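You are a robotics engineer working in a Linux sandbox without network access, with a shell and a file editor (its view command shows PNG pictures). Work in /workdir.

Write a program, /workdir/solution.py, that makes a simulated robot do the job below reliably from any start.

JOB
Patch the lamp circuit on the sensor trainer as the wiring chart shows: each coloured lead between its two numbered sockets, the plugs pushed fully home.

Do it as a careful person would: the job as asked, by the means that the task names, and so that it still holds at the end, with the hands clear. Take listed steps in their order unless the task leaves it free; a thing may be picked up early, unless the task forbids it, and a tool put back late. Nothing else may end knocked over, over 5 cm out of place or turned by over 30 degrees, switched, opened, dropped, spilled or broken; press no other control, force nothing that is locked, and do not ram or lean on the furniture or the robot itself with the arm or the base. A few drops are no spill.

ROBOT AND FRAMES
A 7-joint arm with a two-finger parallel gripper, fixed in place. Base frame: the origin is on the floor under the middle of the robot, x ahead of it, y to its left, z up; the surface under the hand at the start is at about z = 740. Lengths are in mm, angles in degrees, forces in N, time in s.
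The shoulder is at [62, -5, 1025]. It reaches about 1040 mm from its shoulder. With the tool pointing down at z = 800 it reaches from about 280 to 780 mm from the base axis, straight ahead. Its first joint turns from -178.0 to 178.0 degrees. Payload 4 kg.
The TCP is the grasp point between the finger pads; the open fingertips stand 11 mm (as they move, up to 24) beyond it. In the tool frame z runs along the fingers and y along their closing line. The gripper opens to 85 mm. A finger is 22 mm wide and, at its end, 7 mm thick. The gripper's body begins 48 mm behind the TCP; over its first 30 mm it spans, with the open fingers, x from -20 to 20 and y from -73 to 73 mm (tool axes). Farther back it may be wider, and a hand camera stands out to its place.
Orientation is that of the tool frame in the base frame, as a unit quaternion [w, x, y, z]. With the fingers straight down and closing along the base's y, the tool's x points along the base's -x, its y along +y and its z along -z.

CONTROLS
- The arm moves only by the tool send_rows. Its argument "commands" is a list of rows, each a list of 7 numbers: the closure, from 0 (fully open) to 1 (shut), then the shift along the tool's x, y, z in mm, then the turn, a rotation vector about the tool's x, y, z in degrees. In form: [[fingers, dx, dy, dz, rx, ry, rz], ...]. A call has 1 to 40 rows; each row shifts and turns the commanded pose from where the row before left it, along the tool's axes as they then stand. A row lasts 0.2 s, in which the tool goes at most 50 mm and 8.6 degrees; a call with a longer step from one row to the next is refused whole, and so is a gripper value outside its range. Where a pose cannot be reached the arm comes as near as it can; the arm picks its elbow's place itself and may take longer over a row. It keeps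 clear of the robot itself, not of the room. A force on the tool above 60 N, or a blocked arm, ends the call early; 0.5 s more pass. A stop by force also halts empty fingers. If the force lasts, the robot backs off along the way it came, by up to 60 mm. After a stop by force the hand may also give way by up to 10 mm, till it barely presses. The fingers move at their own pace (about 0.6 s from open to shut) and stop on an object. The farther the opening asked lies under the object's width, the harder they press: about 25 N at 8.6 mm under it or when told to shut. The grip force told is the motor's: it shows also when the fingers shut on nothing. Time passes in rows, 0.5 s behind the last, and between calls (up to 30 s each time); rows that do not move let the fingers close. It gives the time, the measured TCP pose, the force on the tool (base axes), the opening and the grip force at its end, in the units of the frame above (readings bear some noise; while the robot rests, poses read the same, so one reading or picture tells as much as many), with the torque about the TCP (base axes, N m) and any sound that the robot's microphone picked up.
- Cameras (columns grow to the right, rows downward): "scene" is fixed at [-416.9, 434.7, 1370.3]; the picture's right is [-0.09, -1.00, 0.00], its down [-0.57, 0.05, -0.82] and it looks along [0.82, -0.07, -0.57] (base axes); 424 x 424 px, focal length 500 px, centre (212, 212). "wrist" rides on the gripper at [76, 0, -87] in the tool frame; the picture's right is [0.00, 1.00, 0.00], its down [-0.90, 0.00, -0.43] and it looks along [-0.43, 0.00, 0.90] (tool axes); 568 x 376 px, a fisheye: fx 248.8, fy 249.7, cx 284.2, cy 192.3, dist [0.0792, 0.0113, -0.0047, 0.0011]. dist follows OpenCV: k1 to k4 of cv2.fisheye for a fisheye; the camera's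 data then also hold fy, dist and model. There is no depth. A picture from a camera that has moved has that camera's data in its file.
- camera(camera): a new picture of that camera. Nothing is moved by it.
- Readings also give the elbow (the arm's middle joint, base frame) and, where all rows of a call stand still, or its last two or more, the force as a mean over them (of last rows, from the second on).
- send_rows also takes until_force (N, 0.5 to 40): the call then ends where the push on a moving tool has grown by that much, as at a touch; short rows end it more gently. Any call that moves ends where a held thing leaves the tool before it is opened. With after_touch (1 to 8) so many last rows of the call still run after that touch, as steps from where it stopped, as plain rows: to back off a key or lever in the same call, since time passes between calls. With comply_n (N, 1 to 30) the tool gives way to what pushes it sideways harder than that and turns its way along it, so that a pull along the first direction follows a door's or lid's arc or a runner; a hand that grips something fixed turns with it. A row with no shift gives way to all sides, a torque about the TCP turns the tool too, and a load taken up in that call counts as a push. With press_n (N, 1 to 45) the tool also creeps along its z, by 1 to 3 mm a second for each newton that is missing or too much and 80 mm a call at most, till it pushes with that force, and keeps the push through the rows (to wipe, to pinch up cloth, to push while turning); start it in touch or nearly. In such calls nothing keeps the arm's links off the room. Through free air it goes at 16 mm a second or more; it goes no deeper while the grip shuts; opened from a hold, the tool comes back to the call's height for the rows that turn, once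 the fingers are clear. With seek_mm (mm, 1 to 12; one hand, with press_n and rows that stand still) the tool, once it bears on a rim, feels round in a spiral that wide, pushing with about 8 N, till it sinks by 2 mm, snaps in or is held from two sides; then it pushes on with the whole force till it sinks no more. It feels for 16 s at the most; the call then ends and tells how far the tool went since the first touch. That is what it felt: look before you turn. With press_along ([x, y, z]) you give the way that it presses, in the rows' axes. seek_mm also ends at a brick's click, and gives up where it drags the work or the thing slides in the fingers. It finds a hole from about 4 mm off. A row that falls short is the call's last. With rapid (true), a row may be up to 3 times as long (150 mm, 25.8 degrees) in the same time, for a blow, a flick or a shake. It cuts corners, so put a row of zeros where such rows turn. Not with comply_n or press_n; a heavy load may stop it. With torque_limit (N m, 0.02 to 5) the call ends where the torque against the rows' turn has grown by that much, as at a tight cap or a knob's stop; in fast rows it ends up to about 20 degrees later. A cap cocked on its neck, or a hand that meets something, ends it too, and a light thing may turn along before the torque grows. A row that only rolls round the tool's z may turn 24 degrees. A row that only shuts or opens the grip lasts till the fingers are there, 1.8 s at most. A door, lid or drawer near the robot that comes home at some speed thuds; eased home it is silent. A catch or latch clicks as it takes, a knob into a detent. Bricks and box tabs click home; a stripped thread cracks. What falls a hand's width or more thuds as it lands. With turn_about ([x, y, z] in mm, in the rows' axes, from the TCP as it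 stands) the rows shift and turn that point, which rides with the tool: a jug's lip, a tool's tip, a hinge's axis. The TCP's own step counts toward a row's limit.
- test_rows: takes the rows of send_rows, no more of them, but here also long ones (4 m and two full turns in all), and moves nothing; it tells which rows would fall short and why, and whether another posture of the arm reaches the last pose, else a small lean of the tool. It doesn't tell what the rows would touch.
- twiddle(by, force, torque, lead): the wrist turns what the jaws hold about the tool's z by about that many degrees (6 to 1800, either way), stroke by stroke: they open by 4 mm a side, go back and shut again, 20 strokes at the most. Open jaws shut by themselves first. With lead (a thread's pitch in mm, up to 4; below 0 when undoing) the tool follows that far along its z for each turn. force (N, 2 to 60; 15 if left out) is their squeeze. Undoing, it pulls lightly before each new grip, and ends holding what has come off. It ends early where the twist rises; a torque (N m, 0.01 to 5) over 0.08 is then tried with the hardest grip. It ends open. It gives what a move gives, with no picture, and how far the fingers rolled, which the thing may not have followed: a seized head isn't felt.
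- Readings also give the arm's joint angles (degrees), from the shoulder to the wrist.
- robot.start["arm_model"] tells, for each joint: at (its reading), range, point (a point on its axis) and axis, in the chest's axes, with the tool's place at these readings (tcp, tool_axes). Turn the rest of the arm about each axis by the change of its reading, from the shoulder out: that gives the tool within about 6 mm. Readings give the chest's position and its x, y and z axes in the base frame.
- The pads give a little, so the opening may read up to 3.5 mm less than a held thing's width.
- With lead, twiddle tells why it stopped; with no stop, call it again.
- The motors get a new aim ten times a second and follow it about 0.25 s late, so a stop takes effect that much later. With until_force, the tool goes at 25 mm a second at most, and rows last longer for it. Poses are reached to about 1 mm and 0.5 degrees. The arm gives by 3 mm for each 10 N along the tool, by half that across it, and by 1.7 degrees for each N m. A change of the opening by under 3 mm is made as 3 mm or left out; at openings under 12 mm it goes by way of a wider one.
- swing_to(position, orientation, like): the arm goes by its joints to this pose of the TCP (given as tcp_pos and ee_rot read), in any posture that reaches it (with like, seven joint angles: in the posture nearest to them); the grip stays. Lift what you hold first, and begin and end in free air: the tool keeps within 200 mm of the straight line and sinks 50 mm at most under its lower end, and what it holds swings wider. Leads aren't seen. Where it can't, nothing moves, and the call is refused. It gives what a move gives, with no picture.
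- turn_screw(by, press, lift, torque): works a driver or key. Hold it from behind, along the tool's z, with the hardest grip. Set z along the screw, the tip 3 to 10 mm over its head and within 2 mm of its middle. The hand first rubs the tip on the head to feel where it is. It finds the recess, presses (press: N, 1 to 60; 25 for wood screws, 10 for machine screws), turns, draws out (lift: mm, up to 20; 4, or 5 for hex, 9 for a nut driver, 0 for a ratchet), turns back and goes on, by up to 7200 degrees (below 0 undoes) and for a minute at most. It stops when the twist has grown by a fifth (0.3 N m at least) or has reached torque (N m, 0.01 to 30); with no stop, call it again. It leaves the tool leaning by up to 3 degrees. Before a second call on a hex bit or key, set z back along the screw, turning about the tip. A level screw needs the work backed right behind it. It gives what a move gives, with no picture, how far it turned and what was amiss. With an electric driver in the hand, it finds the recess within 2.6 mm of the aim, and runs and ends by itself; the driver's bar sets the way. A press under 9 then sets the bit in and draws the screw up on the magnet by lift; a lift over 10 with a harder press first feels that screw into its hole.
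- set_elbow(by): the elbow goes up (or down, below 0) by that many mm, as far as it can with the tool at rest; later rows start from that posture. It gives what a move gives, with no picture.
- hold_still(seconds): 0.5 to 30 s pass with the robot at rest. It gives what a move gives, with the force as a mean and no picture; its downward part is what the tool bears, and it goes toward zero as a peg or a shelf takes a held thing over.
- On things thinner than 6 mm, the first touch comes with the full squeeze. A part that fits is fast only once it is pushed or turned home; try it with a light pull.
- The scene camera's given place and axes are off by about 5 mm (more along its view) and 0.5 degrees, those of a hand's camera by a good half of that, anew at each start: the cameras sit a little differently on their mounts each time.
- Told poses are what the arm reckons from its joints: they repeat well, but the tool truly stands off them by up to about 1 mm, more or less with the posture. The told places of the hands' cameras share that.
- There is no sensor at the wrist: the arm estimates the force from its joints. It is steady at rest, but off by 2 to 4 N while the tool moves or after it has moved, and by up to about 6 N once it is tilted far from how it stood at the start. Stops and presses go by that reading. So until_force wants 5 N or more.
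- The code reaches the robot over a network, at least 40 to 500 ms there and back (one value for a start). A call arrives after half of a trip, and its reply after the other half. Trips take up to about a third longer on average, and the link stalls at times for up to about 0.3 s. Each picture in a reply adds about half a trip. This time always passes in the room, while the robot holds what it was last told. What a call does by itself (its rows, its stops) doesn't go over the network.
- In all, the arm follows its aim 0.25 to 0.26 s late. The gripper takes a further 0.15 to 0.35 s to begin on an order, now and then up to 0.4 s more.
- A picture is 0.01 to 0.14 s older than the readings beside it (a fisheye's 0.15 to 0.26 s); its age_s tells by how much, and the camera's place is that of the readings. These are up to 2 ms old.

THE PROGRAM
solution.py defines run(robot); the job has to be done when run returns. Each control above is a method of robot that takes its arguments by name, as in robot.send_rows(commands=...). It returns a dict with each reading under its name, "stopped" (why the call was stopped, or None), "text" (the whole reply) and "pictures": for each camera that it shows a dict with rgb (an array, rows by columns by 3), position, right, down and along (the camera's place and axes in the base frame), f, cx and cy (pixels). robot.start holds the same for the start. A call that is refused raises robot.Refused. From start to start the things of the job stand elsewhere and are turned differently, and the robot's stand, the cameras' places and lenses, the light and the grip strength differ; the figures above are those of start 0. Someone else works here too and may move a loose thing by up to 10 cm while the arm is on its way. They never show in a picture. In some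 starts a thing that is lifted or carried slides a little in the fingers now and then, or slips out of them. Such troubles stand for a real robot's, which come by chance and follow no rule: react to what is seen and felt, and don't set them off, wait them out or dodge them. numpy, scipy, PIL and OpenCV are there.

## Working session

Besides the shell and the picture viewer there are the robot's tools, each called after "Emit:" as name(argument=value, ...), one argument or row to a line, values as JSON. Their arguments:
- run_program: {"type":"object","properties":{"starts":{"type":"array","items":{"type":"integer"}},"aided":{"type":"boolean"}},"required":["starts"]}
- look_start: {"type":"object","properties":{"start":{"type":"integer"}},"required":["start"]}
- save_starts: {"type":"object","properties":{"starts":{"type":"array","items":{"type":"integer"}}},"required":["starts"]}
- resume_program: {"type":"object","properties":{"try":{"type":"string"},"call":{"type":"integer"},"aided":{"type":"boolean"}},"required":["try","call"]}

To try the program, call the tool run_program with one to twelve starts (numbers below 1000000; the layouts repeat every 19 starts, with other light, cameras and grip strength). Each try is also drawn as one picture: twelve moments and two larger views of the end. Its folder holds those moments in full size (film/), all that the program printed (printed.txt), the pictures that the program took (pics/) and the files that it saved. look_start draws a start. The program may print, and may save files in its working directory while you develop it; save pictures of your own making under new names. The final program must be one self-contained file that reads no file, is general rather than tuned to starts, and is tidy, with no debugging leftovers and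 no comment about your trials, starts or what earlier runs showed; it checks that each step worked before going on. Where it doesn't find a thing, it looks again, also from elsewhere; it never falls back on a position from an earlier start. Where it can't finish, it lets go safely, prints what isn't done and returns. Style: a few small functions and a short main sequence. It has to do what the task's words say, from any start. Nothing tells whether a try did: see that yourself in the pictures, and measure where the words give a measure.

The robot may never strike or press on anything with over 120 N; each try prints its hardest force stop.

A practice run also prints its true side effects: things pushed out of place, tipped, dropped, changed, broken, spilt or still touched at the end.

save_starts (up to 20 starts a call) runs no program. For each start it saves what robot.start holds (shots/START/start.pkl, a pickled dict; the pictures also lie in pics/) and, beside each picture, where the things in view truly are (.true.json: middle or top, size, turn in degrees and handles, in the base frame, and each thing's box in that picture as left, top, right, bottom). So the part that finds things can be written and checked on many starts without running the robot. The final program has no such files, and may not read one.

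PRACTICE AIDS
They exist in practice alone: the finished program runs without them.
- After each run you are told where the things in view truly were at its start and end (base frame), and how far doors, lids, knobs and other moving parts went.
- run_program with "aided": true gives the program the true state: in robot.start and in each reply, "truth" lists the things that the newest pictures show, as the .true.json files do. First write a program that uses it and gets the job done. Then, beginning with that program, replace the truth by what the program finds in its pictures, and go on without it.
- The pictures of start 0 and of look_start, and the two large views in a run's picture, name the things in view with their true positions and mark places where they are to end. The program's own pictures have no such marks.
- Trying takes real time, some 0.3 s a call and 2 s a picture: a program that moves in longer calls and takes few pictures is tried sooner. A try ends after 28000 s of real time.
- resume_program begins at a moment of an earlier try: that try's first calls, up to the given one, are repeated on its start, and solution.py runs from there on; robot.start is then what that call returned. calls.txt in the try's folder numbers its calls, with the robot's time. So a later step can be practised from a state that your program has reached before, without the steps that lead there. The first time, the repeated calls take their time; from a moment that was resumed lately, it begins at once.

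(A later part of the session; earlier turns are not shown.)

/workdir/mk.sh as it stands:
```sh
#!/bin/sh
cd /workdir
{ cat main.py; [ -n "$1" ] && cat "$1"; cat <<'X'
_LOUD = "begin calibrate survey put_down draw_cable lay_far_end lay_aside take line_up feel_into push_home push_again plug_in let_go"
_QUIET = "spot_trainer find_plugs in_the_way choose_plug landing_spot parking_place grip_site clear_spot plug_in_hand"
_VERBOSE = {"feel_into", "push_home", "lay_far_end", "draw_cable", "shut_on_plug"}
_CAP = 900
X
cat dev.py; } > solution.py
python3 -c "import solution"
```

View /workdir/v/s.png

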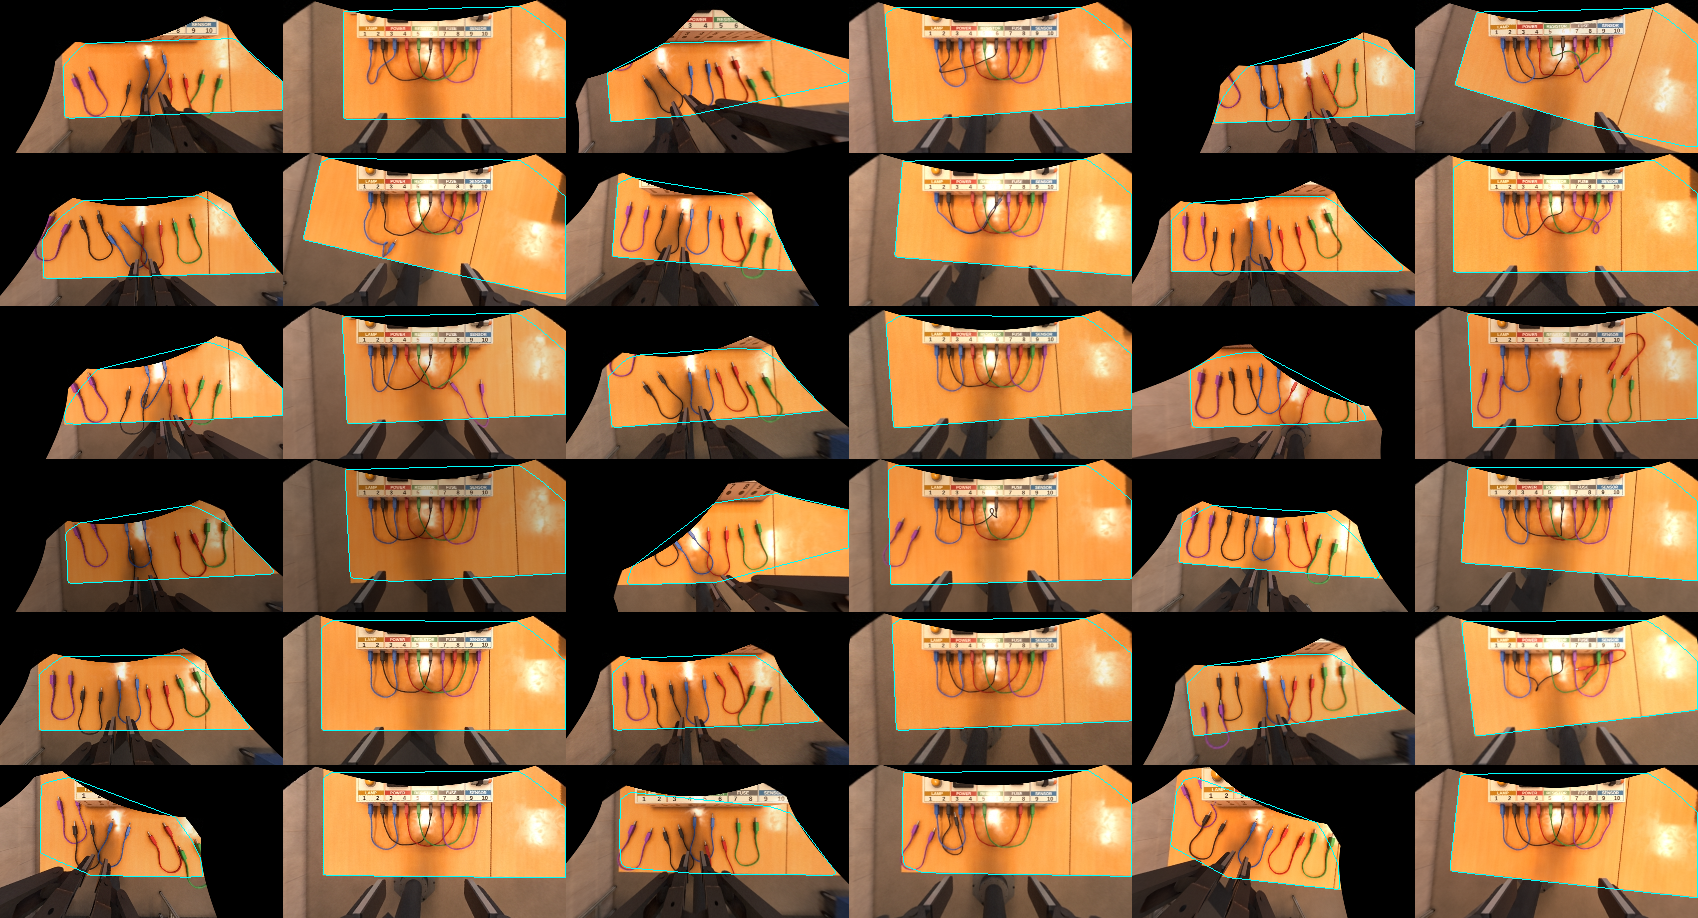

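```bash
cd /workdir && ./mk.sh && wc -l main.py solution.py && cat main.py
```

```text
  1099 main.py
  1175 solution.py
  2274 total
"""Patches the sensor trainer's lamp circuit as the wiring chart shows."""
from collections import Counter
from contextlib import suppress
from dataclasses import dataclass, field
from itertools import permutations

import cv2
import numpy as np
from scipy.optimize import least_squares
from scipy.spatial.transform import Rotation

# Lengths are in mm, angles in degrees, forces in N.
UP = np.array([0.0, 0.0, 1.0])
COLOURS = ("red", "purple", "green", "black", "blue")

# The trainer. Its frame: origin at the middle of the top's front edge,
# u to the right along the front, n from the front to the back, z up.
LENGTH, DEPTH, HEIGHT = 380.0, 80.0, 62.0
PITCH, SOCKET_Z = 37.0, -30.0
STRIP_COLOURS = ((200, 140, 40), (205, 55, 50), (70, 140, 75), (125, 120, 120), (70, 115, 185))
# The chart: its lean, the length of its row of dots, its half width and the tints of its inks.
CHART_LEAN, CHART_SPAN, CHART_HALF = 20.0, 315.0, 200.0
INK_TINTS = {"red": (1.0, -0.2), "purple": (1.0, 1.1), "green": (-0.7, -0.65), "black": (0.15, -0.15),
             "blue": (-0.35, 0.65)}
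# A plug: half width and half length of its body, length of its pin, how far it stands out of a socket.
HALF_W, HALF_L, PIN, STICK_OUT = 5.5, 15.0, 16.0, 42.0
# A lead that hangs from one plug: the hand's height and lean, and where (u, n) from the hand its far end lands.
HANG_HEIGHT, HANG_LEAN, LANDING = 375.0, 30.0, np.array([10.0, -40.0])
# A lead that is laid out as a U: the places (u, n) of its right plug and of the right half of its cable.
U_PLUG, U_CABLE = np.array([42.0, 0.0]), np.array([[52.0, -45.0], [60.0, -90.0], [45.0, -122.0], [15.0, -135.0]])
# The robot.
SHOULDER, ARM_REACH, WRIST = np.array([60.0, 0.0, 1025.0]), 712.0, 310.0
WORKPLACE = np.array([400.0, 400.0, 740.0 + HEIGHT])
FINGERTIP, FULL_GAP, NARROW_GAP = 24.0, 85.5, 18.0
GRIP_BACK, GUARD, STIFFNESS = 4.0, 9.0, 2.0
# The score from which a plug that is seen from afar is believed.
SURE = 0.57


class Trouble(Exception):
    """A step did not work."""


# ------------------------------------------------------------------- geometry

def heading(yaw):
    return np.array([np.cos(np.radians(yaw)), np.sin(np.radians(yaw)), 0.0])


def bearing(vector):
    return np.degrees(np.arctan2(vector[1], vector[0]))


def wrap(angle):
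    return (angle + 180.0) % 360.0 - 180.0


def turn(vector):
    return Rotation.from_rotvec(vector, degrees=True).as_matrix()


def distance(a, b):
    return np.linalg.norm(np.subtract(a, b), axis=-1)


def ramp(x, low, high):
    return np.clip((x - low) / (high - low), 0.0, 1.0)


def lattice(*axes):
    return np.stack(np.meshgrid(*axes, indexing="ij"), -1).reshape(-1, len(axes))


def disc(size):
    return cv2.getStructuringElement(cv2.MORPH_ELLIPSE, (size, size))


def socket_u(socket):
    return (socket - 5.5) * PITCH


@dataclass
class Frame:
    """An origin and three axes (as columns) in the base frame."""
    origin: np.ndarray
    axes: np.ndarray

    @property
    def yaw(self):
        return bearing(self.axes[:, 1])

    def world(self, local):
        return self.origin + np.asarray(local, float) @ self.axes.T

    def local(self, point):
        return (np.asarray(point, float) - self.origin) @ self.axes

    def grid(self, xs, ys, z=0.0):
        """Points of the frame's plane z: columns xs, rows ys."""
        x, y = np.meshgrid(xs, ys)
        return self.world(np.stack([x, y, np.full(x.shape, z)], -1))


def level(origin, yaw):
    """A level frame: y along the heading yaw, x to its right, z up."""
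    return Frame(np.asarray(origin, float), np.column_stack([heading(yaw - 90), heading(yaw), UP]))


class View:
    """A picture with its camera; mount corrects the camera's given place and axes."""

    def __init__(self, picture, mount=(0.0,) * 6):
        self.picture, self.rgb = picture, picture["rgb"]
        self.smooth = cv2.GaussianBlur(self.rgb.astype(np.float32), (0, 0), 0.6)
        axes = np.column_stack([picture["right"], picture["down"], picture["along"]])
        self.eye = np.asarray(picture["position"], float) + axes @ mount[:3]
        self.axes = axes @ turn(mount[3:])

    def project(self, points):
        pic = self.picture
        x, y, z = np.moveaxis((np.asarray(points, float) - self.eye) @ self.axes, -1, 0)
        if pic.get("model") == "fisheye":
            radius = np.hypot(x, y) + 1e-9
            angle = np.minimum(np.arctan2(radius, z), 1.5)
            scale = angle * np.polyval([*pic["dist"][::-1], 1.0], angle ** 2) / radius
        else:
            scale = 1.0 / np.maximum(z, 1e-3)
        return np.stack([pic["cx"] + pic["f"] * x * scale,
                         pic["cy"] + pic.get("fy", pic["f"]) * y * scale], -1)

    def plan(self, image, frame, xs, ys, z=0.0):
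        """An image of this view as a plan of the frame's plane z: columns xs, rows ys."""
        return cv2.remap(image, self.project(frame.grid(xs, ys, z)).astype(np.float32), None, cv2.INTER_LINEAR)


def tints(rgb):
    """log(R/G), log(B/G) and log brightness."""
    r, g, b = np.log(rgb.astype(np.float32) + 6).transpose(2, 0, 1)
    return np.dstack([r - g, b - g, (r + g + b) / 3])


# --------------------------------------------------------- seeing the trainer

def search_trainer(view, near, span):
    """The trainer's rough frame within span of a point, by its row of coloured strips; None if unseen."""
    step, white, weights = 4.0, 230.0, np.float32([1, 1, 0.3])
    us, ns = np.arange(-188, 189, step), np.arange(6, 44, step)
    model = np.full((len(ns), len(us), 3), white, np.float32)
    strips = np.array(STRIP_COLOURS)[np.clip((us + 5 * PITCH) // (2 * PITCH), 0, 4).astype(int)]
    model[(ns > 19) & (ns < 32)] = 0.8 * strips + 0.2 * white
    model = tints(cv2.GaussianBlur(model, (0, 0), 1.0)) * weights
    grid = np.arange(-span - 200, span + 200, step)
    plan = tints(view.plan(view.rgb, level(near, 90.0), grid, grid)) * weights
    plan += np.random.default_rng(0).normal(0, 0.03, plan.shape).astype(np.float32)  # no flat areas to match
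    middle, best = float(-grid[0] / step), (0.5, None)
    for yaw in np.arange(0.0, 360.0, 3.0):
        turned = cv2.warpAffine(plan, cv2.getRotationMatrix2D((middle, middle), yaw - 90, 1), plan.shape[:2],
                                borderMode=cv2.BORDER_REPLICATE)
        _, score, _, (x, y) = cv2.minMaxLoc(cv2.matchTemplate(turned, model, cv2.TM_CCOEFF_NORMED))
        if score > best[0]:
            best = score, level(level(near, yaw).world([grid[x] - us[0], grid[y] - ns[0], 0]), yaw)
    return best[1]


def top_print(us, ns):
    """Where the trainer's top is printed with module outlines and name strips."""
    u, n = np.meshgrid(us, ns)
    side = np.abs((u + 5 * PITCH) % (2 * PITCH) - PITCH)
    module = (np.abs(u) < 5 * PITCH) & (side < 36) & (n > 3) & (n < 77)
    blank = (side < 35) & (n > 4) & (n < 76) & ((n < 19) | (n > 32))
    return module & ~blank


def peak(scores):
    """Height and sub-pixel place (column, row) of a score map's peak; height 0 at the map's rim."""
    _, top, _, (x, y) = cv2.minMaxLoc(scores)
    if not (0 < x < scores.shape[1] - 1 and 0 < y < scores.shape[0] - 1):
        return 0.0, None
    before, after = scores[[y, y - 1], [x - 1, x]], scores[[y, y + 1], [x + 1, x]]
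    return top, np.array([x, y]) + 0.5 * (before - after) / (before + after - 2 * top - 1e-9)


def trainer_marks(view, trainer, reach):
    """Corners of the print found within reach of where they are expected: rows of u, n, column, row."""
    step, marks = 0.25, []
    grey = view.rgb.astype(np.float32).mean(2)
    size = np.array(grey.shape[::-1])
    for u in (np.arange(6) - 2.5) * 2 * PITCH:
        for n0, n1, half in ((1, 13, 8), (14, 37, 6), (68, 79, 8)):
            u0, u1 = max(u - half, -188), min(u + half, 188)
            corners = view.project(trainer.grid([u0, u1], [n0, n1]))
            if corners.min() < 3 or (corners > size - 4).any():
                continue
            us, ns = np.arange(u0, u1, step) + step / 2, np.arange(n0, n1, step) + step / 2
            model = cv2.GaussianBlur(np.float32(~top_print(us, ns)), (0, 0), 1.5)
            seen = view.plan(grey, trainer, np.arange(u0 - reach, u1 + reach, step) + step / 2,
                             np.arange(n0 - reach, n1 + reach, step) + step / 2)
            score, place = peak(cv2.matchTemplate(seen, model, cv2.TM_CCOEFF_NORMED))
            if score > 0.62:
                mark = np.array([u, (n0 + n1) / 2])
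                marks.append([*mark, *view.project(trainer.world([*(mark + place * step - reach), 0]))])
    return np.array(marks).reshape(-1, 4)


def mark_errors(view, trainer, marks):
    return view.project(trainer.world(np.c_[marks[:, :2], np.zeros(len(marks))])) - marks[:, 2:]


def fit_trainer(view, trainer, height_slack=1.0):
    """The trainer's exact frame from a rough one; None if its print is not there."""
    height = trainer.origin[2]
    for reach in (10, 3):
        marks = trainer_marks(view, trainer, reach)
        if len(marks) < 4:
            return None

        def errors(x):
            return np.r_[mark_errors(view, level(x[:3], x[3]), marks).ravel(), 0.3 * (x[2] - height) / height_slack]

        x = np.r_[trainer.origin, trainer.yaw]
        for scale in (3.0, 0.6):
            x = least_squares(errors, x, loss="cauchy", f_scale=scale).x
        trainer = level(x[:3], x[3])
    good = marks[np.hypot(*mark_errors(view, trainer, marks).T) < 1.5]
    return trainer if len(good) >= 4 and np.ptp(good[:, 0]) > PITCH else None


def locate_trainer(view, former, height_slack=1.0):
    """The trainer's frame in a hand camera's view, also if it has been moved; None if unseen."""
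    near = fit_trainer(view, former, height_slack)
    if near and distance(near.origin[:2], former.origin[:2]) < 5:
        return near
    rough = search_trainer(view, former.origin, 150)
    return rough and fit_trainer(view, rough, height_slack) or near


def fit_mount(pictures, frames):
    """The hand camera's mount and the trainer's frame that agree with all pictures, and the error (px)."""
    marks = [trainer_marks(View(p), f, 3) for p, f in zip(pictures, frames)]

    def errors(x):
        return [mark_errors(View(p, x[4:]), level(x[:3], x[3]), m) for p, m in zip(pictures, marks)]

    def cost(x):
        return np.r_[np.concatenate(errors(x)).ravel(), x[4:7] / 6, x[7:] / 0.6]

    x = np.r_[frames[-1].origin, frames[-1].yaw, np.zeros(6)]
    for scale in (5.0, 0.6):
        x = least_squares(cost, x, loss="soft_l1", f_scale=scale).x
    return x[4:], level(x[:3], x[3]), max(np.median(np.hypot(*e.T)) for e in errors(x))


# ---------------------------------------------------------- reading the chart

def dot_row(rgb):
    """The ten evenly spaced dark dots of the chart's diagram, left to right, in a flat view of it."""
    light = rgb.max(2).astype(np.float32)
    ink = cv2.GaussianBlur(1 - light / (cv2.morphologyEx(light, cv2.MORPH_CLOSE, disc(25)) + 1), (0, 0), 2.5)
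    spots = np.argwhere((ink > 0.3) & (ink == cv2.dilate(ink, disc(15))) & (light > 0))[:, ::-1]
    part, skew = np.meshgrid(np.linspace(0, 1, 10), np.linspace(-0.24, 0.24, 25))
    part += skew * part * (1 - part)
    best = 0.3, []
    for first, last in permutations(spots, 2):
        across, down = last - first
        if 220 < across < 460 and abs(down) < 0.5 * across:
            rows = np.float32(first + part[..., None] * (last - first))
            scores = cv2.remap(ink, rows, None, cv2.INTER_LINEAR).min(1)
            if scores.max() > best[0]:
                best = scores.max(), rows[scores.argmax()]
    return best[1]


def stem_colour(rgb, dot):
    """The colour of the line that runs down from a dot."""
    patch = cv2.getRectSubPix(rgb, (21, 7), (float(dot[0]), float(dot[1]) + 12))
    across = tints(np.median(patch, axis=0)[None])[0]
    tint = across[5:-5][across[5:-5, 2].argmin()] - across[across[:, 2].argmax()]
    return min(INK_TINTS, key=lambda colour: distance(tint[:2] / max(-tint[2], 0.05), INK_TINTS[colour]))


def read_chart(view, trainer):
    """The two sockets of each colour and the frame of the chart's foot; None if it cannot be read."""
    board = Frame(trainer.world([0, 120, -HEIGHT]), trainer.axes @ turn([90 - CHART_LEAN, 0, 0]))
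    xs, ys = np.arange(-380.0, 380.0), np.arange(380.0, 40.0, -1)
    flat = view.plan(view.rgb, board, xs, ys)
    dots = dot_row(flat)
    names = [stem_colour(flat, dot) for dot in dots]
    wiring = {colour: [k for k, name in enumerate(names, 1) if name == colour] for colour in COLOURS}
    if any(len(sockets) != 2 for sockets in wiring.values()):
        return None
    rays = np.array([board.world([xs[0] + x, ys[0] - y, 0]) for x, y in dots[[0, -1]]]) - view.eye
    rays /= np.abs(rays[:, 2:])
    left, right = view.eye + rays * CHART_SPAN / distance(*rays)
    row = level((left + right) / 2, bearing(right - left) + 90)
    height = row.origin[2] - board.origin[2]
    return wiring, level(row.world([0, -height * np.tan(np.radians(CHART_LEAN)), -height]), row.yaw)


# ----------------------------------------------------------- seeing the leads

def unblend(smooth):
    """A picture whose thin lines, which blend with their ground, are given their full colour."""
    ground = cv2.medianBlur(np.uint8(smooth), 11) + np.float32(1)
    dark = (1 - smooth / ground)[..., :2].max(2, keepdims=True)
    gain = 1 + ramp(dark, 0.15, 0.28) * (0.58 / np.clip(dark, 0.28, 0.58) - 1)
    return np.clip(ground + (smooth - ground) * gain, 0, 255)


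def colour_maps(smooth):
    """How much each pixel looks like each lead, and like the wooden table, 0 to 1."""
    a, b, _ = tints(smooth).transpose(2, 0, 1)
    light = smooth.max(2)
    purple = ramp(b, -0.12, 0.12) * ramp(a, 0.25, 0.45)
    green = ramp(a + 0.3 * b, -0.05, -0.3) * ramp(a, 0.25, 0.05) * ramp(b, -0.2, -0.35) * ramp(light, 235, 215)
    blue = ramp(b - a, -0.3, 0.1) * ramp(a, 0.35, 0.2) * ramp(b, -0.15, 0.05) * ramp(smooth.min(2), 235, 205)
    red = ramp(a + 0.6 * b, 0.25, 0.55) * ramp(a, 0.45, 0.65) * (1 - cv2.dilate(np.maximum(purple, blue), disc(3)))
    wide, narrow = (light / (cv2.morphologyEx(light, cv2.MORPH_CLOSE, disc(size)) + 1) for size in (41, 11))
    glare = ramp(cv2.morphologyEx(smooth.min(2), cv2.MORPH_CLOSE, disc(21)), 130, 200)
    black = np.maximum(ramp(wide - 0.12 * glare, 0.75, 0.5) * ramp(b, -0.8, -0.55), ramp(narrow, 0.68, 0.48))
    black *= 1 - cv2.dilate(np.maximum.reduce([red, purple, green, blue]), disc(3))
    wood = np.maximum(ramp(b, -0.33, -0.43), ramp(light, 238, 248))
    return {"red": red, "purple": purple, "green": green, "black": black, "blue": blue, "wood": wood}


def silhouette(view, frame, low, high):
    """The picture's mask of a box between two corners given in a frame."""
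    ticks = [np.linspace(a, b, 2 + int((b - a) / 12)) for a, b in zip(low, high)]
    mask = np.zeros(view.rgb.shape[:2], np.uint8)
    long = int(np.argmax([len(t) for t in ticks]))
< truncated lines 334-777 >
....table, other)[:2] if plug.score > SURE]
            if (loop_depth(job.wiring[colour], places) > -20).any():
                return other
    return None


def choose_plug(job, plugs):
    """The plug of a lead to take: the left one, unless the other is freer. Gives it and the side on which
    the rest of the lead lies when its pin points ahead: 1 right, -1 left."""
    table, options = job.table, []
    clearance = table.clearance(plugs[0].colour)
    for plug, other in zip(plugs, plugs[::-1]):
        ahead = bearing(1.5 * heading(plug.frame.yaw) + heading(other.frame.yaw))
        rest = other.frame if other is not plug else [*table.cable(plug, 200).values()][-1]
        side = 1 if level(plug.frame.origin, ahead).local(rest.origin)[0] > -5 else -1
        room = table.at(clearance, table.place(plug.frame.grid([0], [-15, -4, 7]))).min()
        failed = sum(distance(plug.frame.origin, place) < 20 for place in job.sought)
        options.append((3 * ramp(room, 16, 4) + 4 * (not has_room(job, plug.frame)) + 2 * failed - side, plug, side))
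    return min(options, key=lambda option: option[0])[1:]


def landing_spot(job, colour, far):
    """Where (u, n) a lead's far end is to be laid before its left plug goes in; None if it may stay,
    because it lies clear and will be dragged over free table only."""
    table, tail = job.table, np.array([socket_u(job.wiring[colour][0]), -STICK_OUT])
    clearance = table.clearance(colour)
    if far and abs(wrap(far.frame.yaw - job.trainer.yaw)) < 110:
        chord = table.place(far.frame.origin) - tail
        room = table.at(clearance, tail + np.outer(np.linspace(1, min(1, 0.58 + 53 / np.hypot(*chord)), 40), chord))
        if chord[0] > 70 and room.min() > 7 and room[-1] > 16:
            return None
    spots = tail + lattice(np.arange(60, 160, 6.0), np.arange(-150, -30, 6.0))
    costs = 3 * ramp(table.at(clearance, spots), 55, 10) + distance(spots, tail + [125, -72]) / 100
    return spots[costs.argmin()]


def parking_place(job, colour):
    """A free place (u, n) between the plugs of a lead that is laid aside, where no loop will come."""
    table, places = job.table, lattice(np.arange(-360, 425, 8.0), np.arange(-200, -75, 8.0))
    clearance, apart = table.clearance(colour), table.clearance(colour, edge=False)
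    costs = distance(places, [0, -100]) / 200
    for side in (-1, 1):
        plugs = places + side * U_PLUG
        room = table.at(clearance, plugs[:, None] + [[0, -15], [0, 5], [0, 25]]).min(1)
        cable = table.at(apart, places[:, None] + U_CABLE * [side, 1]).min(1)
        buried = np.max([loop_depth(sockets, plugs) for sockets in job.wiring.values()], 0)
        beyond = np.array([distance(point, within_reach(point)) for point in (job.above(p, 130) for p in plugs)])
        costs += 3 * ramp(room, 40, 5) + ramp(cable, 25, 5) + 4 * ramp(buried, -50, -15) + beyond / 15
    return places[costs.argmin()]


def has_room(job, site):
    """Whether the hand, gripping at a site, stays clear of the trainer and the chart."""
    links = job.trainer.local(site.grid(np.linspace(-52, 52, 14), [-16, 0, 16]))[..., :2]
    camera = job.chart.local(site.grid([-28, 28], [48, 104]))
    return not ((np.abs(links - [0, DEPTH / 2]) < [LENGTH / 2, DEPTH / 2]).all(-1).any()
                or ((np.abs(camera[..., 0]) < CHART_HALF) & (camera[..., 1] > 20)).any())


def site_cost(job, table, clutter, site):
    """How bad a site is for the fingers: what lies in their way, the table's edge, failed grips there."""
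    leads, bulky = clutter
    return (150 * table.share(leads, site, 12, -13, 13) + 10 * table.share(leads, site, 18, -13, 13)
            + 150 * table.share(bulky, site, 17, -13, 13) + 200 * table.share(table.solid, site, 22, -13, 13)
            + 10 * ramp(table.share(table.top, site, 12, -13, 13), 0.8, 0.4) + 1000 * (not has_room(job, site))
            + sum(4 for place in job.grips if distance(site.origin, place) < 7))


def grip_site(job, table, plug):
    """Where to grip a plug: on its body, or on its cable if that is freer. Gives the way from the plug's
    middle, the site, and the places along the plug where something lies across it."""
    cable = table.cable(plug, 125)
    leads = table.clutter(plug, cable)
    clutter = leads, cv2.morphologyEx(np.float32(leads), cv2.MORPH_OPEN, disc(9))
    sites = {way: level(plug.frame.world([0, -way, 0]), plug.frame.yaw) for way in range(-12, 17, 2)}
    sites.update({way: site for way, site in cable.items() if 36 < way < 112})
    costs = {way: site_cost(job, table, clutter, site) + (3 + way / 60 if way > 20 else abs(way - GRIP_BACK) / 10)
             for way, site in sites.items()}
    way = min(costs, key=costs.get)
    if costs[way] > 1000:
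        raise Trouble(f"the hand has no room at the {plug.colour} plug")
    return way, sites[way], [y for y in range(-24, 34, 2) if table.share(leads, plug.frame, 11, y - 2, y + 2) > 0.08]


def clear_spot(job, colour, socket):
    """A free place (u, n) for a plug, near its socket and within the reach of the lead's plugged end."""
    table, spots = job.table, lattice(np.arange(-330, 331, 6.0), np.arange(-200, -69, 6.0))
    room = table.at(table.clearance(colour), spots[:, None] + [[0, -15], [0, 0], [0, 25]]).min(1)
    costs = distance(spots, [socket_u(socket) + 60, -110]) / 100 + 8 * ramp(room, 35, 4)
    for plugged in set(job.wiring[colour]) & set(job.plugged):
        costs += ramp(np.abs(distance(spots, [socket_u(plugged), -STICK_OUT]) - 150), 25, 75) * 6
    return spots[costs.argmin()]


# --------------------------------------------------------------------- acting

def release(job):
    """Opens the fingers and raises them clear of the work."""
    arm = job.arm
    arm.grip(NARROW_GAP)
    arm.move(arm.tool.origin + max(job.above((0, 0), 120)[2] - arm.tool.origin[2], 0) * UP, stride=20)


def put_down(job, place, yaw=None):
    """Lays what the hand holds on the table at a place (u, n), and lets go."""
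    job.arm.creep(job.above(place, min(job.height, 100)), yaw)
    job.arm.lower(job.above(place, FINGERTIP + 1.5)[2])
    release(job)


def shut_on_plug(arm):
    arm.grip(0)
    if not arm.holds_plug:
        raise Trouble(f"the fingers shut on {arm.opening} mm, not on a plug")


def draw_cable(job, site, length):
    """Feels down to the table at a site, pinches the cable there and draws its plug out into the open."""
    arm = job.arm
    arm.lower(job.above((0, 0), FINGERTIP - 3)[2])
    arm.move(arm.tool.origin + 0.5 * UP)
    arm.grip(0)
    if not 1.0 < arm.opening < 4.6:
        raise Trouble(f"the fingers shut on {arm.opening} mm, not on one cable")
    arm.move(arm.tool.origin - length * heading(site.yaw) + 4 * UP, stride=15, guard=6)
    release(job)


def take(job, rough):
    """Looks closely at a plug, grips it and lifts it. Gives its middle in the tool's frame and whether
    it lay free, or None if it could only be drawn into the open by its cable."""
    arm = job.arm
    job.sought.append(rough.frame.origin)
    table, plug = look_closely(job, rough)
    way, site, crossings = grip_site(job, table, plug)
    job.grips.append(site.origin)
    arm.move(site.origin + 112 * UP, site.yaw)
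    if way > 20:
        return draw_cable(job, site, min(way, 70))
    arm.lower(job.above((0, 0), FINGERTIP + 1)[2])
    shut_on_plug(arm)
    hold = np.array([arm.tool.local(plug.frame.origin)[0], 0, job.height - max(arm.opening / 2, HALF_W)])
    ahead = [y for y in crossings if y > -way]
    if ahead:
        arm.creep(arm.tool.origin - (HALF_L + PIN + 8 - min(ahead)) * heading(site.yaw) + UP)
    u, n = table.place(arm.tool.origin)
    arm.creep(job.above((u, n), 100))
    if n > -40:
        arm.creep(job.above((u, -70), 100))
    return hold, min(crossings, default=np.inf) > HALF_L + 2 and abs(way - GRIP_BACK) < 4.5


def lay_far_end(job, spot, side):
    """Lifts the whole lead by the held plug, and lets its other end down on a spot (u, n)."""
    arm, yaw = job.arm, job.trainer.yaw
    (u, n), over = job.table.place(arm.tool.origin), spot - LANDING * [side, 1]
    for place, height in (((u, min(n, -100)), HANG_HEIGHT), (over, HANG_HEIGHT), (over, HANG_HEIGHT - 120)):
        arm.creep(within_reach(job.above(place, height), yaw, HANG_LEAN), yaw, HANG_LEAN)
        if not arm.holds_plug:
            raise Trouble("the plug has slipped out of the fingers")


def lay_aside(job, plug, side):
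    """Takes a loose lead by a plug and lays it out on a free part of the table."""
    place = parking_place(job, plug.colour)
    if take(job, plug):
        lay_far_end(job, place + side * U_PLUG, side)
        put_down(job, place - side * U_PLUG, job.trainer.yaw)
        job.sought, job.grips = [], []


def hand_for(job, hold, socket, offset):
    """Where the hand has to be for the held plug's tip to stand at an offset (u, n, z) from a socket."""
    tip = job.trainer.world(np.array([socket_u(socket), 0, SOCKET_Z]) + offset)
    return tip - tool_axes(job.trainer.yaw) @ (hold + [HALF_L + PIN, 0, 0])


def line_up(job, colour, socket, hold):
    """Brings the held plug in front of its socket; gives how it is then seen to sit in the hand."""
    arm = job.arm
    arm.creep(hand_for(job, hold, socket, [0, -25, 50]), job.trainer.yaw)
    former = job.trainer
    found = job.refit(locate_trainer(arm.view(), former))
    if distance(job.trainer.origin, former.origin) > 5:
        arm.creep(hand_for(job, hold, socket, [0, -25, 50]), job.trainer.yaw)
    arm.move(hand_for(job, hold, socket, [0, -20, 0]), job.trainer.yaw, stride=15, rest=2, guard=GUARD)
    view = arm.view()
    if not (job.refit(fit_trainer(view, job.trainer)) or found):
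        raise Trouble("the trainer is not where it was seen")
    if not arm.holds_plug:
        raise Trouble(f"the {colour} plug has slipped out of the fingers")
    return plug_in_hand(view, arm.tool, colour, hold[2])


def pin_depth(job, hold):
    return job.trainer.local(job.arm.tool.world(hold + [HALF_L + PIN, 0, 0]))[1]


def feel_into(job, socket, hold):
    """Pushes the pin into the socket, too lightly to shift the trainer; tries all round if it is blocked."""
    arm = job.arm
    job.misses[socket] += 1
    for u, z in ((0, 0), (0, 3), (0, -3), (2.5, 0), (-2.5, 0))[:2 + job.misses[socket]]:
        aim = hand_for(job, hold, socket, [u, -3, z])
        for _ in range(2):
            if distance(arm.tool.origin, aim) > 0.6:
                arm.move(aim, job.trainer.yaw, stride=8, rest=1)
        pushed = 0.0
        while pushed < 16 and (arm.push < 10.5 or not pushed):
            step = np.clip((12.5 - arm.push) / STIFFNESS, 1, 5)
            arm.advance(step)
            pushed += step
            if pin_depth(job, hold) > 4.5:
                return True
        arm.advance(-pushed)
    return False


def push_home(job, socket, hold):
    """Pushes a plug that is in its socket until it snaps home, then lets go."""
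    arm = job.arm
    step = PIN + 4 - pin_depth(job, hold) - arm.push / STIFFNESS
    with suppress(Trouble):
        for _ in range(7):
            arm.advance(step)
            if "snap" in arm.reading["text"]:
                job.snapped.add(socket)
            if socket in job.snapped or arm.push > 26 or pin_depth(job, hold) > PIN + 3:
                break
            step = 2.0
        arm.advance(-arm.push / STIFFNESS)
    release(job)


def push_again(job, socket):
    """Takes hold of a plug that sits loose in its socket and pushes it home."""
    arm, hold = job.arm, np.array([GRIP_BACK, 0, FINGERTIP - HALF_W + 1])
    job.tries[socket] += 1
    job.snapped.discard(socket)
    arm.gap = NARROW_GAP
    place = hand_for(job, hold, socket, [0, PIN - 5, 0])
    arm.move(place + 75 * UP, job.trainer.yaw)
    arm.lower(place[2])
    shut_on_plug(arm)
    push_home(job, socket, hold)


def plug_in(job, plug, socket, spot=None):
    """Brings a plug into its socket, after laying the lead's far end on a spot if one is given.
    A plug that does not sit true in the fingers is laid out in the open instead."""
    taken = take(job, plug)
    if not taken:
        return
    expected, lay_free = taken
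    if spot is not None:
        lay_far_end(job, spot, 1)
    if lay_free:
        hold = line_up(job, plug.colour, socket, expected)
        if -4.8 < hold[0] - expected[0] < 2.2 and hold[0] > -2 and feel_into(job, socket, hold):
            job.plugged[socket] = plug.colour
            job.sought, job.grips, job.mirages = [], [], []
            return push_home(job, socket, hold)
        job.arm.creep(hand_for(job, hold, socket, [0, -25, 0]))
        job.arm.creep(hand_for(job, hold, socket, [0, -30, 50]))
    put_down(job, clear_spot(job, plug.colour, socket), job.trainer.yaw)
    job.sought, job.grips = [], []


def next_step(job, due):
    """Plugs in one end of the lead that is due, or first lays aside a lead that is in the way or lies badly."""
    colour = in_the_way(job, due) or due
    job.tries[colour] += 1
    plugs, empty = find_plugs(job, colour), job.empty(colour)
    plug, side = choose_plug(job, plugs)
    if len(empty) == 1:
        plug_in(job, plug, empty[0])
    elif colour == due and side > 0:
        plug_in(job, plug, empty[0], landing_spot(job, colour, next((p for p in plugs if p is not plug), None)))
    else:
        lay_aside(job, plug, side)


def let_go(job):
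    """After a step that failed: takes what the hand carries back to where it lay, and raises the hand."""
    arm = job.arm
    at_socket = job.trainer.local(arm.tool.origin)[1] > -STICK_OUT and job.height < 70
    if arm.gap == 0 and arm.opening > 1 and job.height > FINGERTIP + 10 and not at_socket:
        with suppress(Trouble):
            arm.creep(arm.tool.origin + max(100 - job.height, 0) * UP)
        with suppress(Trouble):
            put_down(job, job.table.place(job.grips[-1]))
    with suppress(Trouble):
        release(job)


def work(job):
    """Surveys and takes the next step, until nothing is left that can be done."""
    for _ in range(60):
        try:
            survey(job)
            loose, colour = [socket for socket in job.loose if job.tries[socket] < 3], next_lead(job)
            if loose:
                push_again(job, loose[0])
            elif colour:
                next_step(job, colour)
            else:
                return
        except Trouble as trouble:
            print("Starting this step again:", trouble)
            let_go(job)


def run(robot):
    arm, job = Arm(robot), None
    for _ in range(3):
        try:
            job = job or begin(arm)
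        except Trouble as trouble:
            print("Looking again:", trouble)
    if not job:
        print("Not done: no lead is plugged in.")
        return
    work(job)
    for colour, sockets in job.wiring.items():
        for socket in sockets:
            if socket not in job.plugged or socket in job.loose:
                print(f"Not done: no {colour} plug is fully home in socket {socket}.")
```

```bash
cd /workdir && cat tr.py && cat dev.py && cat mk.sh && ls
```

```text
import sys,re
run=sys.argv[1]; t0=float(sys.argv[2]) if len(sys.argv)>2 else 0; t1=float(sys.argv[3]) if len(sys.argv)>3 else 1e9
verbose=len(sys.argv)>4
out=''; incarry=False
for l in open(f'/workdir/runs/{run}/trace.txt'):
    try: t=float(l[:6]); s=l[7:].strip()
    except: continue
    if not t0<=t<=t1 or not s: continue
    s=s.replace(', ',',')
    if verbose: print('%.0f'%t,s[:130]); continue
    w=s.split()[0]
    if w=='survey': out+='\n%.0f:'%t; incarry=False
    elif w=='pic': out+=' #'+s.split()[1]
    elif w=='trainer': out+=' L'+s.split('loose')[1] if 'set()' not in s else ''
    elif w=='find_plugs': out+=' '+s.split('->')[1].strip()
    elif w=='lies_ready': out+=' rdy' if 'True' in s else ''
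    elif w=='next_carry': out+=' C'+s.split('->')[1].strip()
    elif w in('plug_site','bight_site'): out+=' site'+s.split('->')[1].strip()
    elif w=='take' and '->' in s: out+=' took'+s.split('->')[1]
    elif w=='plug_in_hand': out+=' hand'+s.split('->')[1]
    elif w=='line_up' and '->' not in s: out+=' up'+s.split()[2]
    elif w=='feel_into' and '->' in s: out+=' IN' if 'True' in s else ' MISS'
    elif w=='!!': out+=' !!'+s[3:60]
    elif w=='pinch_cable': incarry=True; out+=' pinch'
    elif w=='.': out+=' snap' if 'snap' in s else ' thud' if 'thud' in s else ' stop' if 'stopped' in s or 'touch' in s else ''; out+=(' g'+s.split('gap')[1].split()[0] if incarry and float(s.split('gap')[1].split()[0])<15 else '')
    elif w in('clear_spot',): out+=' spot'+s.split('->')[1]
    elif w in ('take','plug_in','next_lead','shut_on_plug','line_up','feel_into','push_home','begin','calibrate','spot_trainer','carry') or '->' in s or w[0]=='{': pass
    else: out+=' '+w
print(out)


# ================= development tracer (not part of the final program) =================
import pickle as _pk, traceback as _tb, time as _time
_LOG, _TR, _S = [], [], {"job": None, "arm": None, "stack": []}
def _t():
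    return _S["arm"].reading["time"] if _S["arm"] else 0
def _say(*a):
    _TR.append("%6.1f " % _t() + "  " * len(_S["stack"]) + " ".join(str(x) for x in a))
def _fmt(x):
    job = _S["job"]
    if isinstance(x, Plug):
        l = job.trainer.local(x.frame.origin); return "%s(%.0f,%.0f,%.0f° %.2f)" % (x.colour, l[0], l[1], wrap(x.frame.yaw - job.trainer.yaw), x.score)
    if isinstance(x, Frame):
        if job is None: return "F(%s %.1f)" % (x.origin.round(1), x.yaw)
        l = job.trainer.local(x.origin); return "F(%.1f,%.1f,%.0f°)" % (l[0], l[1], wrap(x.yaw - job.trainer.yaw))
    if isinstance(x, np.ndarray) and x.dtype == bool and x.size == 1: return str(bool(x))
    if isinstance(x, np.ndarray): return str(x.round(1).tolist()) if x.size < 8 else "."
    if isinstance(x, (list, tuple)): return "[" + ",".join(map(_fmt, x)) + "]" if len(x) < 7 else "."
    if isinstance(x, (float, np.floating)): return "%.2f" % x
    if isinstance(x, (str, int, bool, np.bool_, np.integer, type(None))): return str(x)
    return "."
def _wrap(name, quiet=False):
    f = globals()[name]
    def g(*a, **k):
        for x in a:
            if isinstance(x, Job): _S["job"] = x
        args = " ".join(s for s in map(_fmt, a) if s != ".")
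        if not quiet: _say(name, args)
        _S["stack"].append(name)
        try: r = f(*a, **k)
        except Trouble as e:
            _S["stack"].pop()
            if not getattr(e, "said", 0): _say("!!", name, e); e.said = 1
            raise
        _S["stack"].pop()
        if r is not None or quiet: _say(name, args if quiet else "", "->", _fmt(r))
        if name == "survey":
            j = _S["job"]; _say("   trainer", j.trainer.origin.round(1), "%.2f" % j.trainer.yaw, "plugged", sorted(j.plugged), "unsnapped", sorted(set(j.plugged) - j.snapped), "loose", j.loose)
        if name == "begin": _say(r.wiring, r.arm.mount.round(2), r.trainer.origin.round(1), "%.2f" % r.trainer.yaw, r.trainer.local(r.chart.origin).round())
        return r
    globals()[name] = g
for _n in _LOUD.split():
    if _n in globals(): _wrap(_n)
for _n in _QUIET.split():
    if _n in globals(): _wrap(_n, True)
_view, _send, _init = Arm.view, Arm.send, Arm.__init__
def _dinit(self, robot):
    _init(self, robot); _S["arm"] = self
def _dview(self):
    v = _view(self); j = _S["job"]
    _LOG.append(dict(kind=(_S["stack"] or ["?"])[-1], pic=v.picture, mount=self.mount.copy(), reading={k: x for k, x in self.reading.items() if k != "pictures"},
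                     tr=j and (j.trainer.origin.copy(), j.trainer.yaw), chart=j and (j.chart.origin, j.chart.yaw), done=j and dict(j.plugged)))
    _say("pic", len(_LOG) - 1)
    return v
def _dsend(self, steps, rest=0, guard=None, **k):
    if _t() > _CAP: raise RuntimeError("dev time cap")
    try: _send(self, steps, rest, guard, **k)
    finally:
        j, r = _S["job"], self.reading
        heard = r["text"][r["text"].find("heard"):][:30].split("\n")[0] if "heard" in r["text"] else ""
        if j and (r["stopped"] or heard or _VERBOSE & set(_S["stack"][-1:])):
            _say(".", j.trainer.local(self.tool.origin).round(1), "F", (np.array(r["contact_force"]) @ j.trainer.axes).round(1), "gap", r["finger_gap"], str(r["stopped"] or "")[:40], heard)
Arm.view, Arm.send, Arm.__init__ = _dview, _dsend, _dinit
_run = run
def run(robot):
    try: _run(robot)
    except Exception: print(_tb.format_exc()[-700:]); _say(_tb.format_exc())
    finally:
        j = _S["job"]
        if j: print("END t=%.0f plugged=%d unsnapped=%s tries=%s" % (_t(), len(j.plugged), sorted(set(j.plugged) - j.snapped), dict(j.tries)))
        open("trace.txt", "w").write("\n".join(_TR) + "\n"); _pk.dump(_LOG, open("log.pkl", "wb"))
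#!/bin/sh
cd /workdir
{ cat main.py; [ -n "$1" ] && cat "$1"; cat <<'X'
_LOUD = "begin calibrate survey put_down draw_cable lay_far_end lay_aside take line_up feel_into push_home push_again plug_in let_go"
_QUIET = "spot_trainer find_plugs in_the_way choose_plug landing_spot parking_place grip_site clear_spot plug_in_hand"
_VERBOSE = {"feel_into", "push_home", "lay_far_end", "draw_cable", "shut_on_plug"}
_CAP = 900
X
cat dev.py; } > solution.py
python3 -c "import solution"
__pycache__
cam.py
core.py
dev.py
exp1.py
exp2.py
lay.pkl
lib0.py
main.py
main_v1.py
main_v2.py
mk.sh
mont.py
part_chart.py
pics
runs
shots
solution.py
start0
t_a.py
t_b.py
t_c.py
t_col.py
t_d.py
t_e.py
t_f.py
t_find.py
t_find2.py
t_g.py
t_h.py
t_i.py
t_j.py
t_k.py
t_l.py
t_log.py
t_m.py
t_n.py
t_o.py
t_p.py
t_plug.py
t_prof.py
t_q.py
t_r.py
t_s.py
t_t.py
t_top.py
t_u.py
tr.py
v
```

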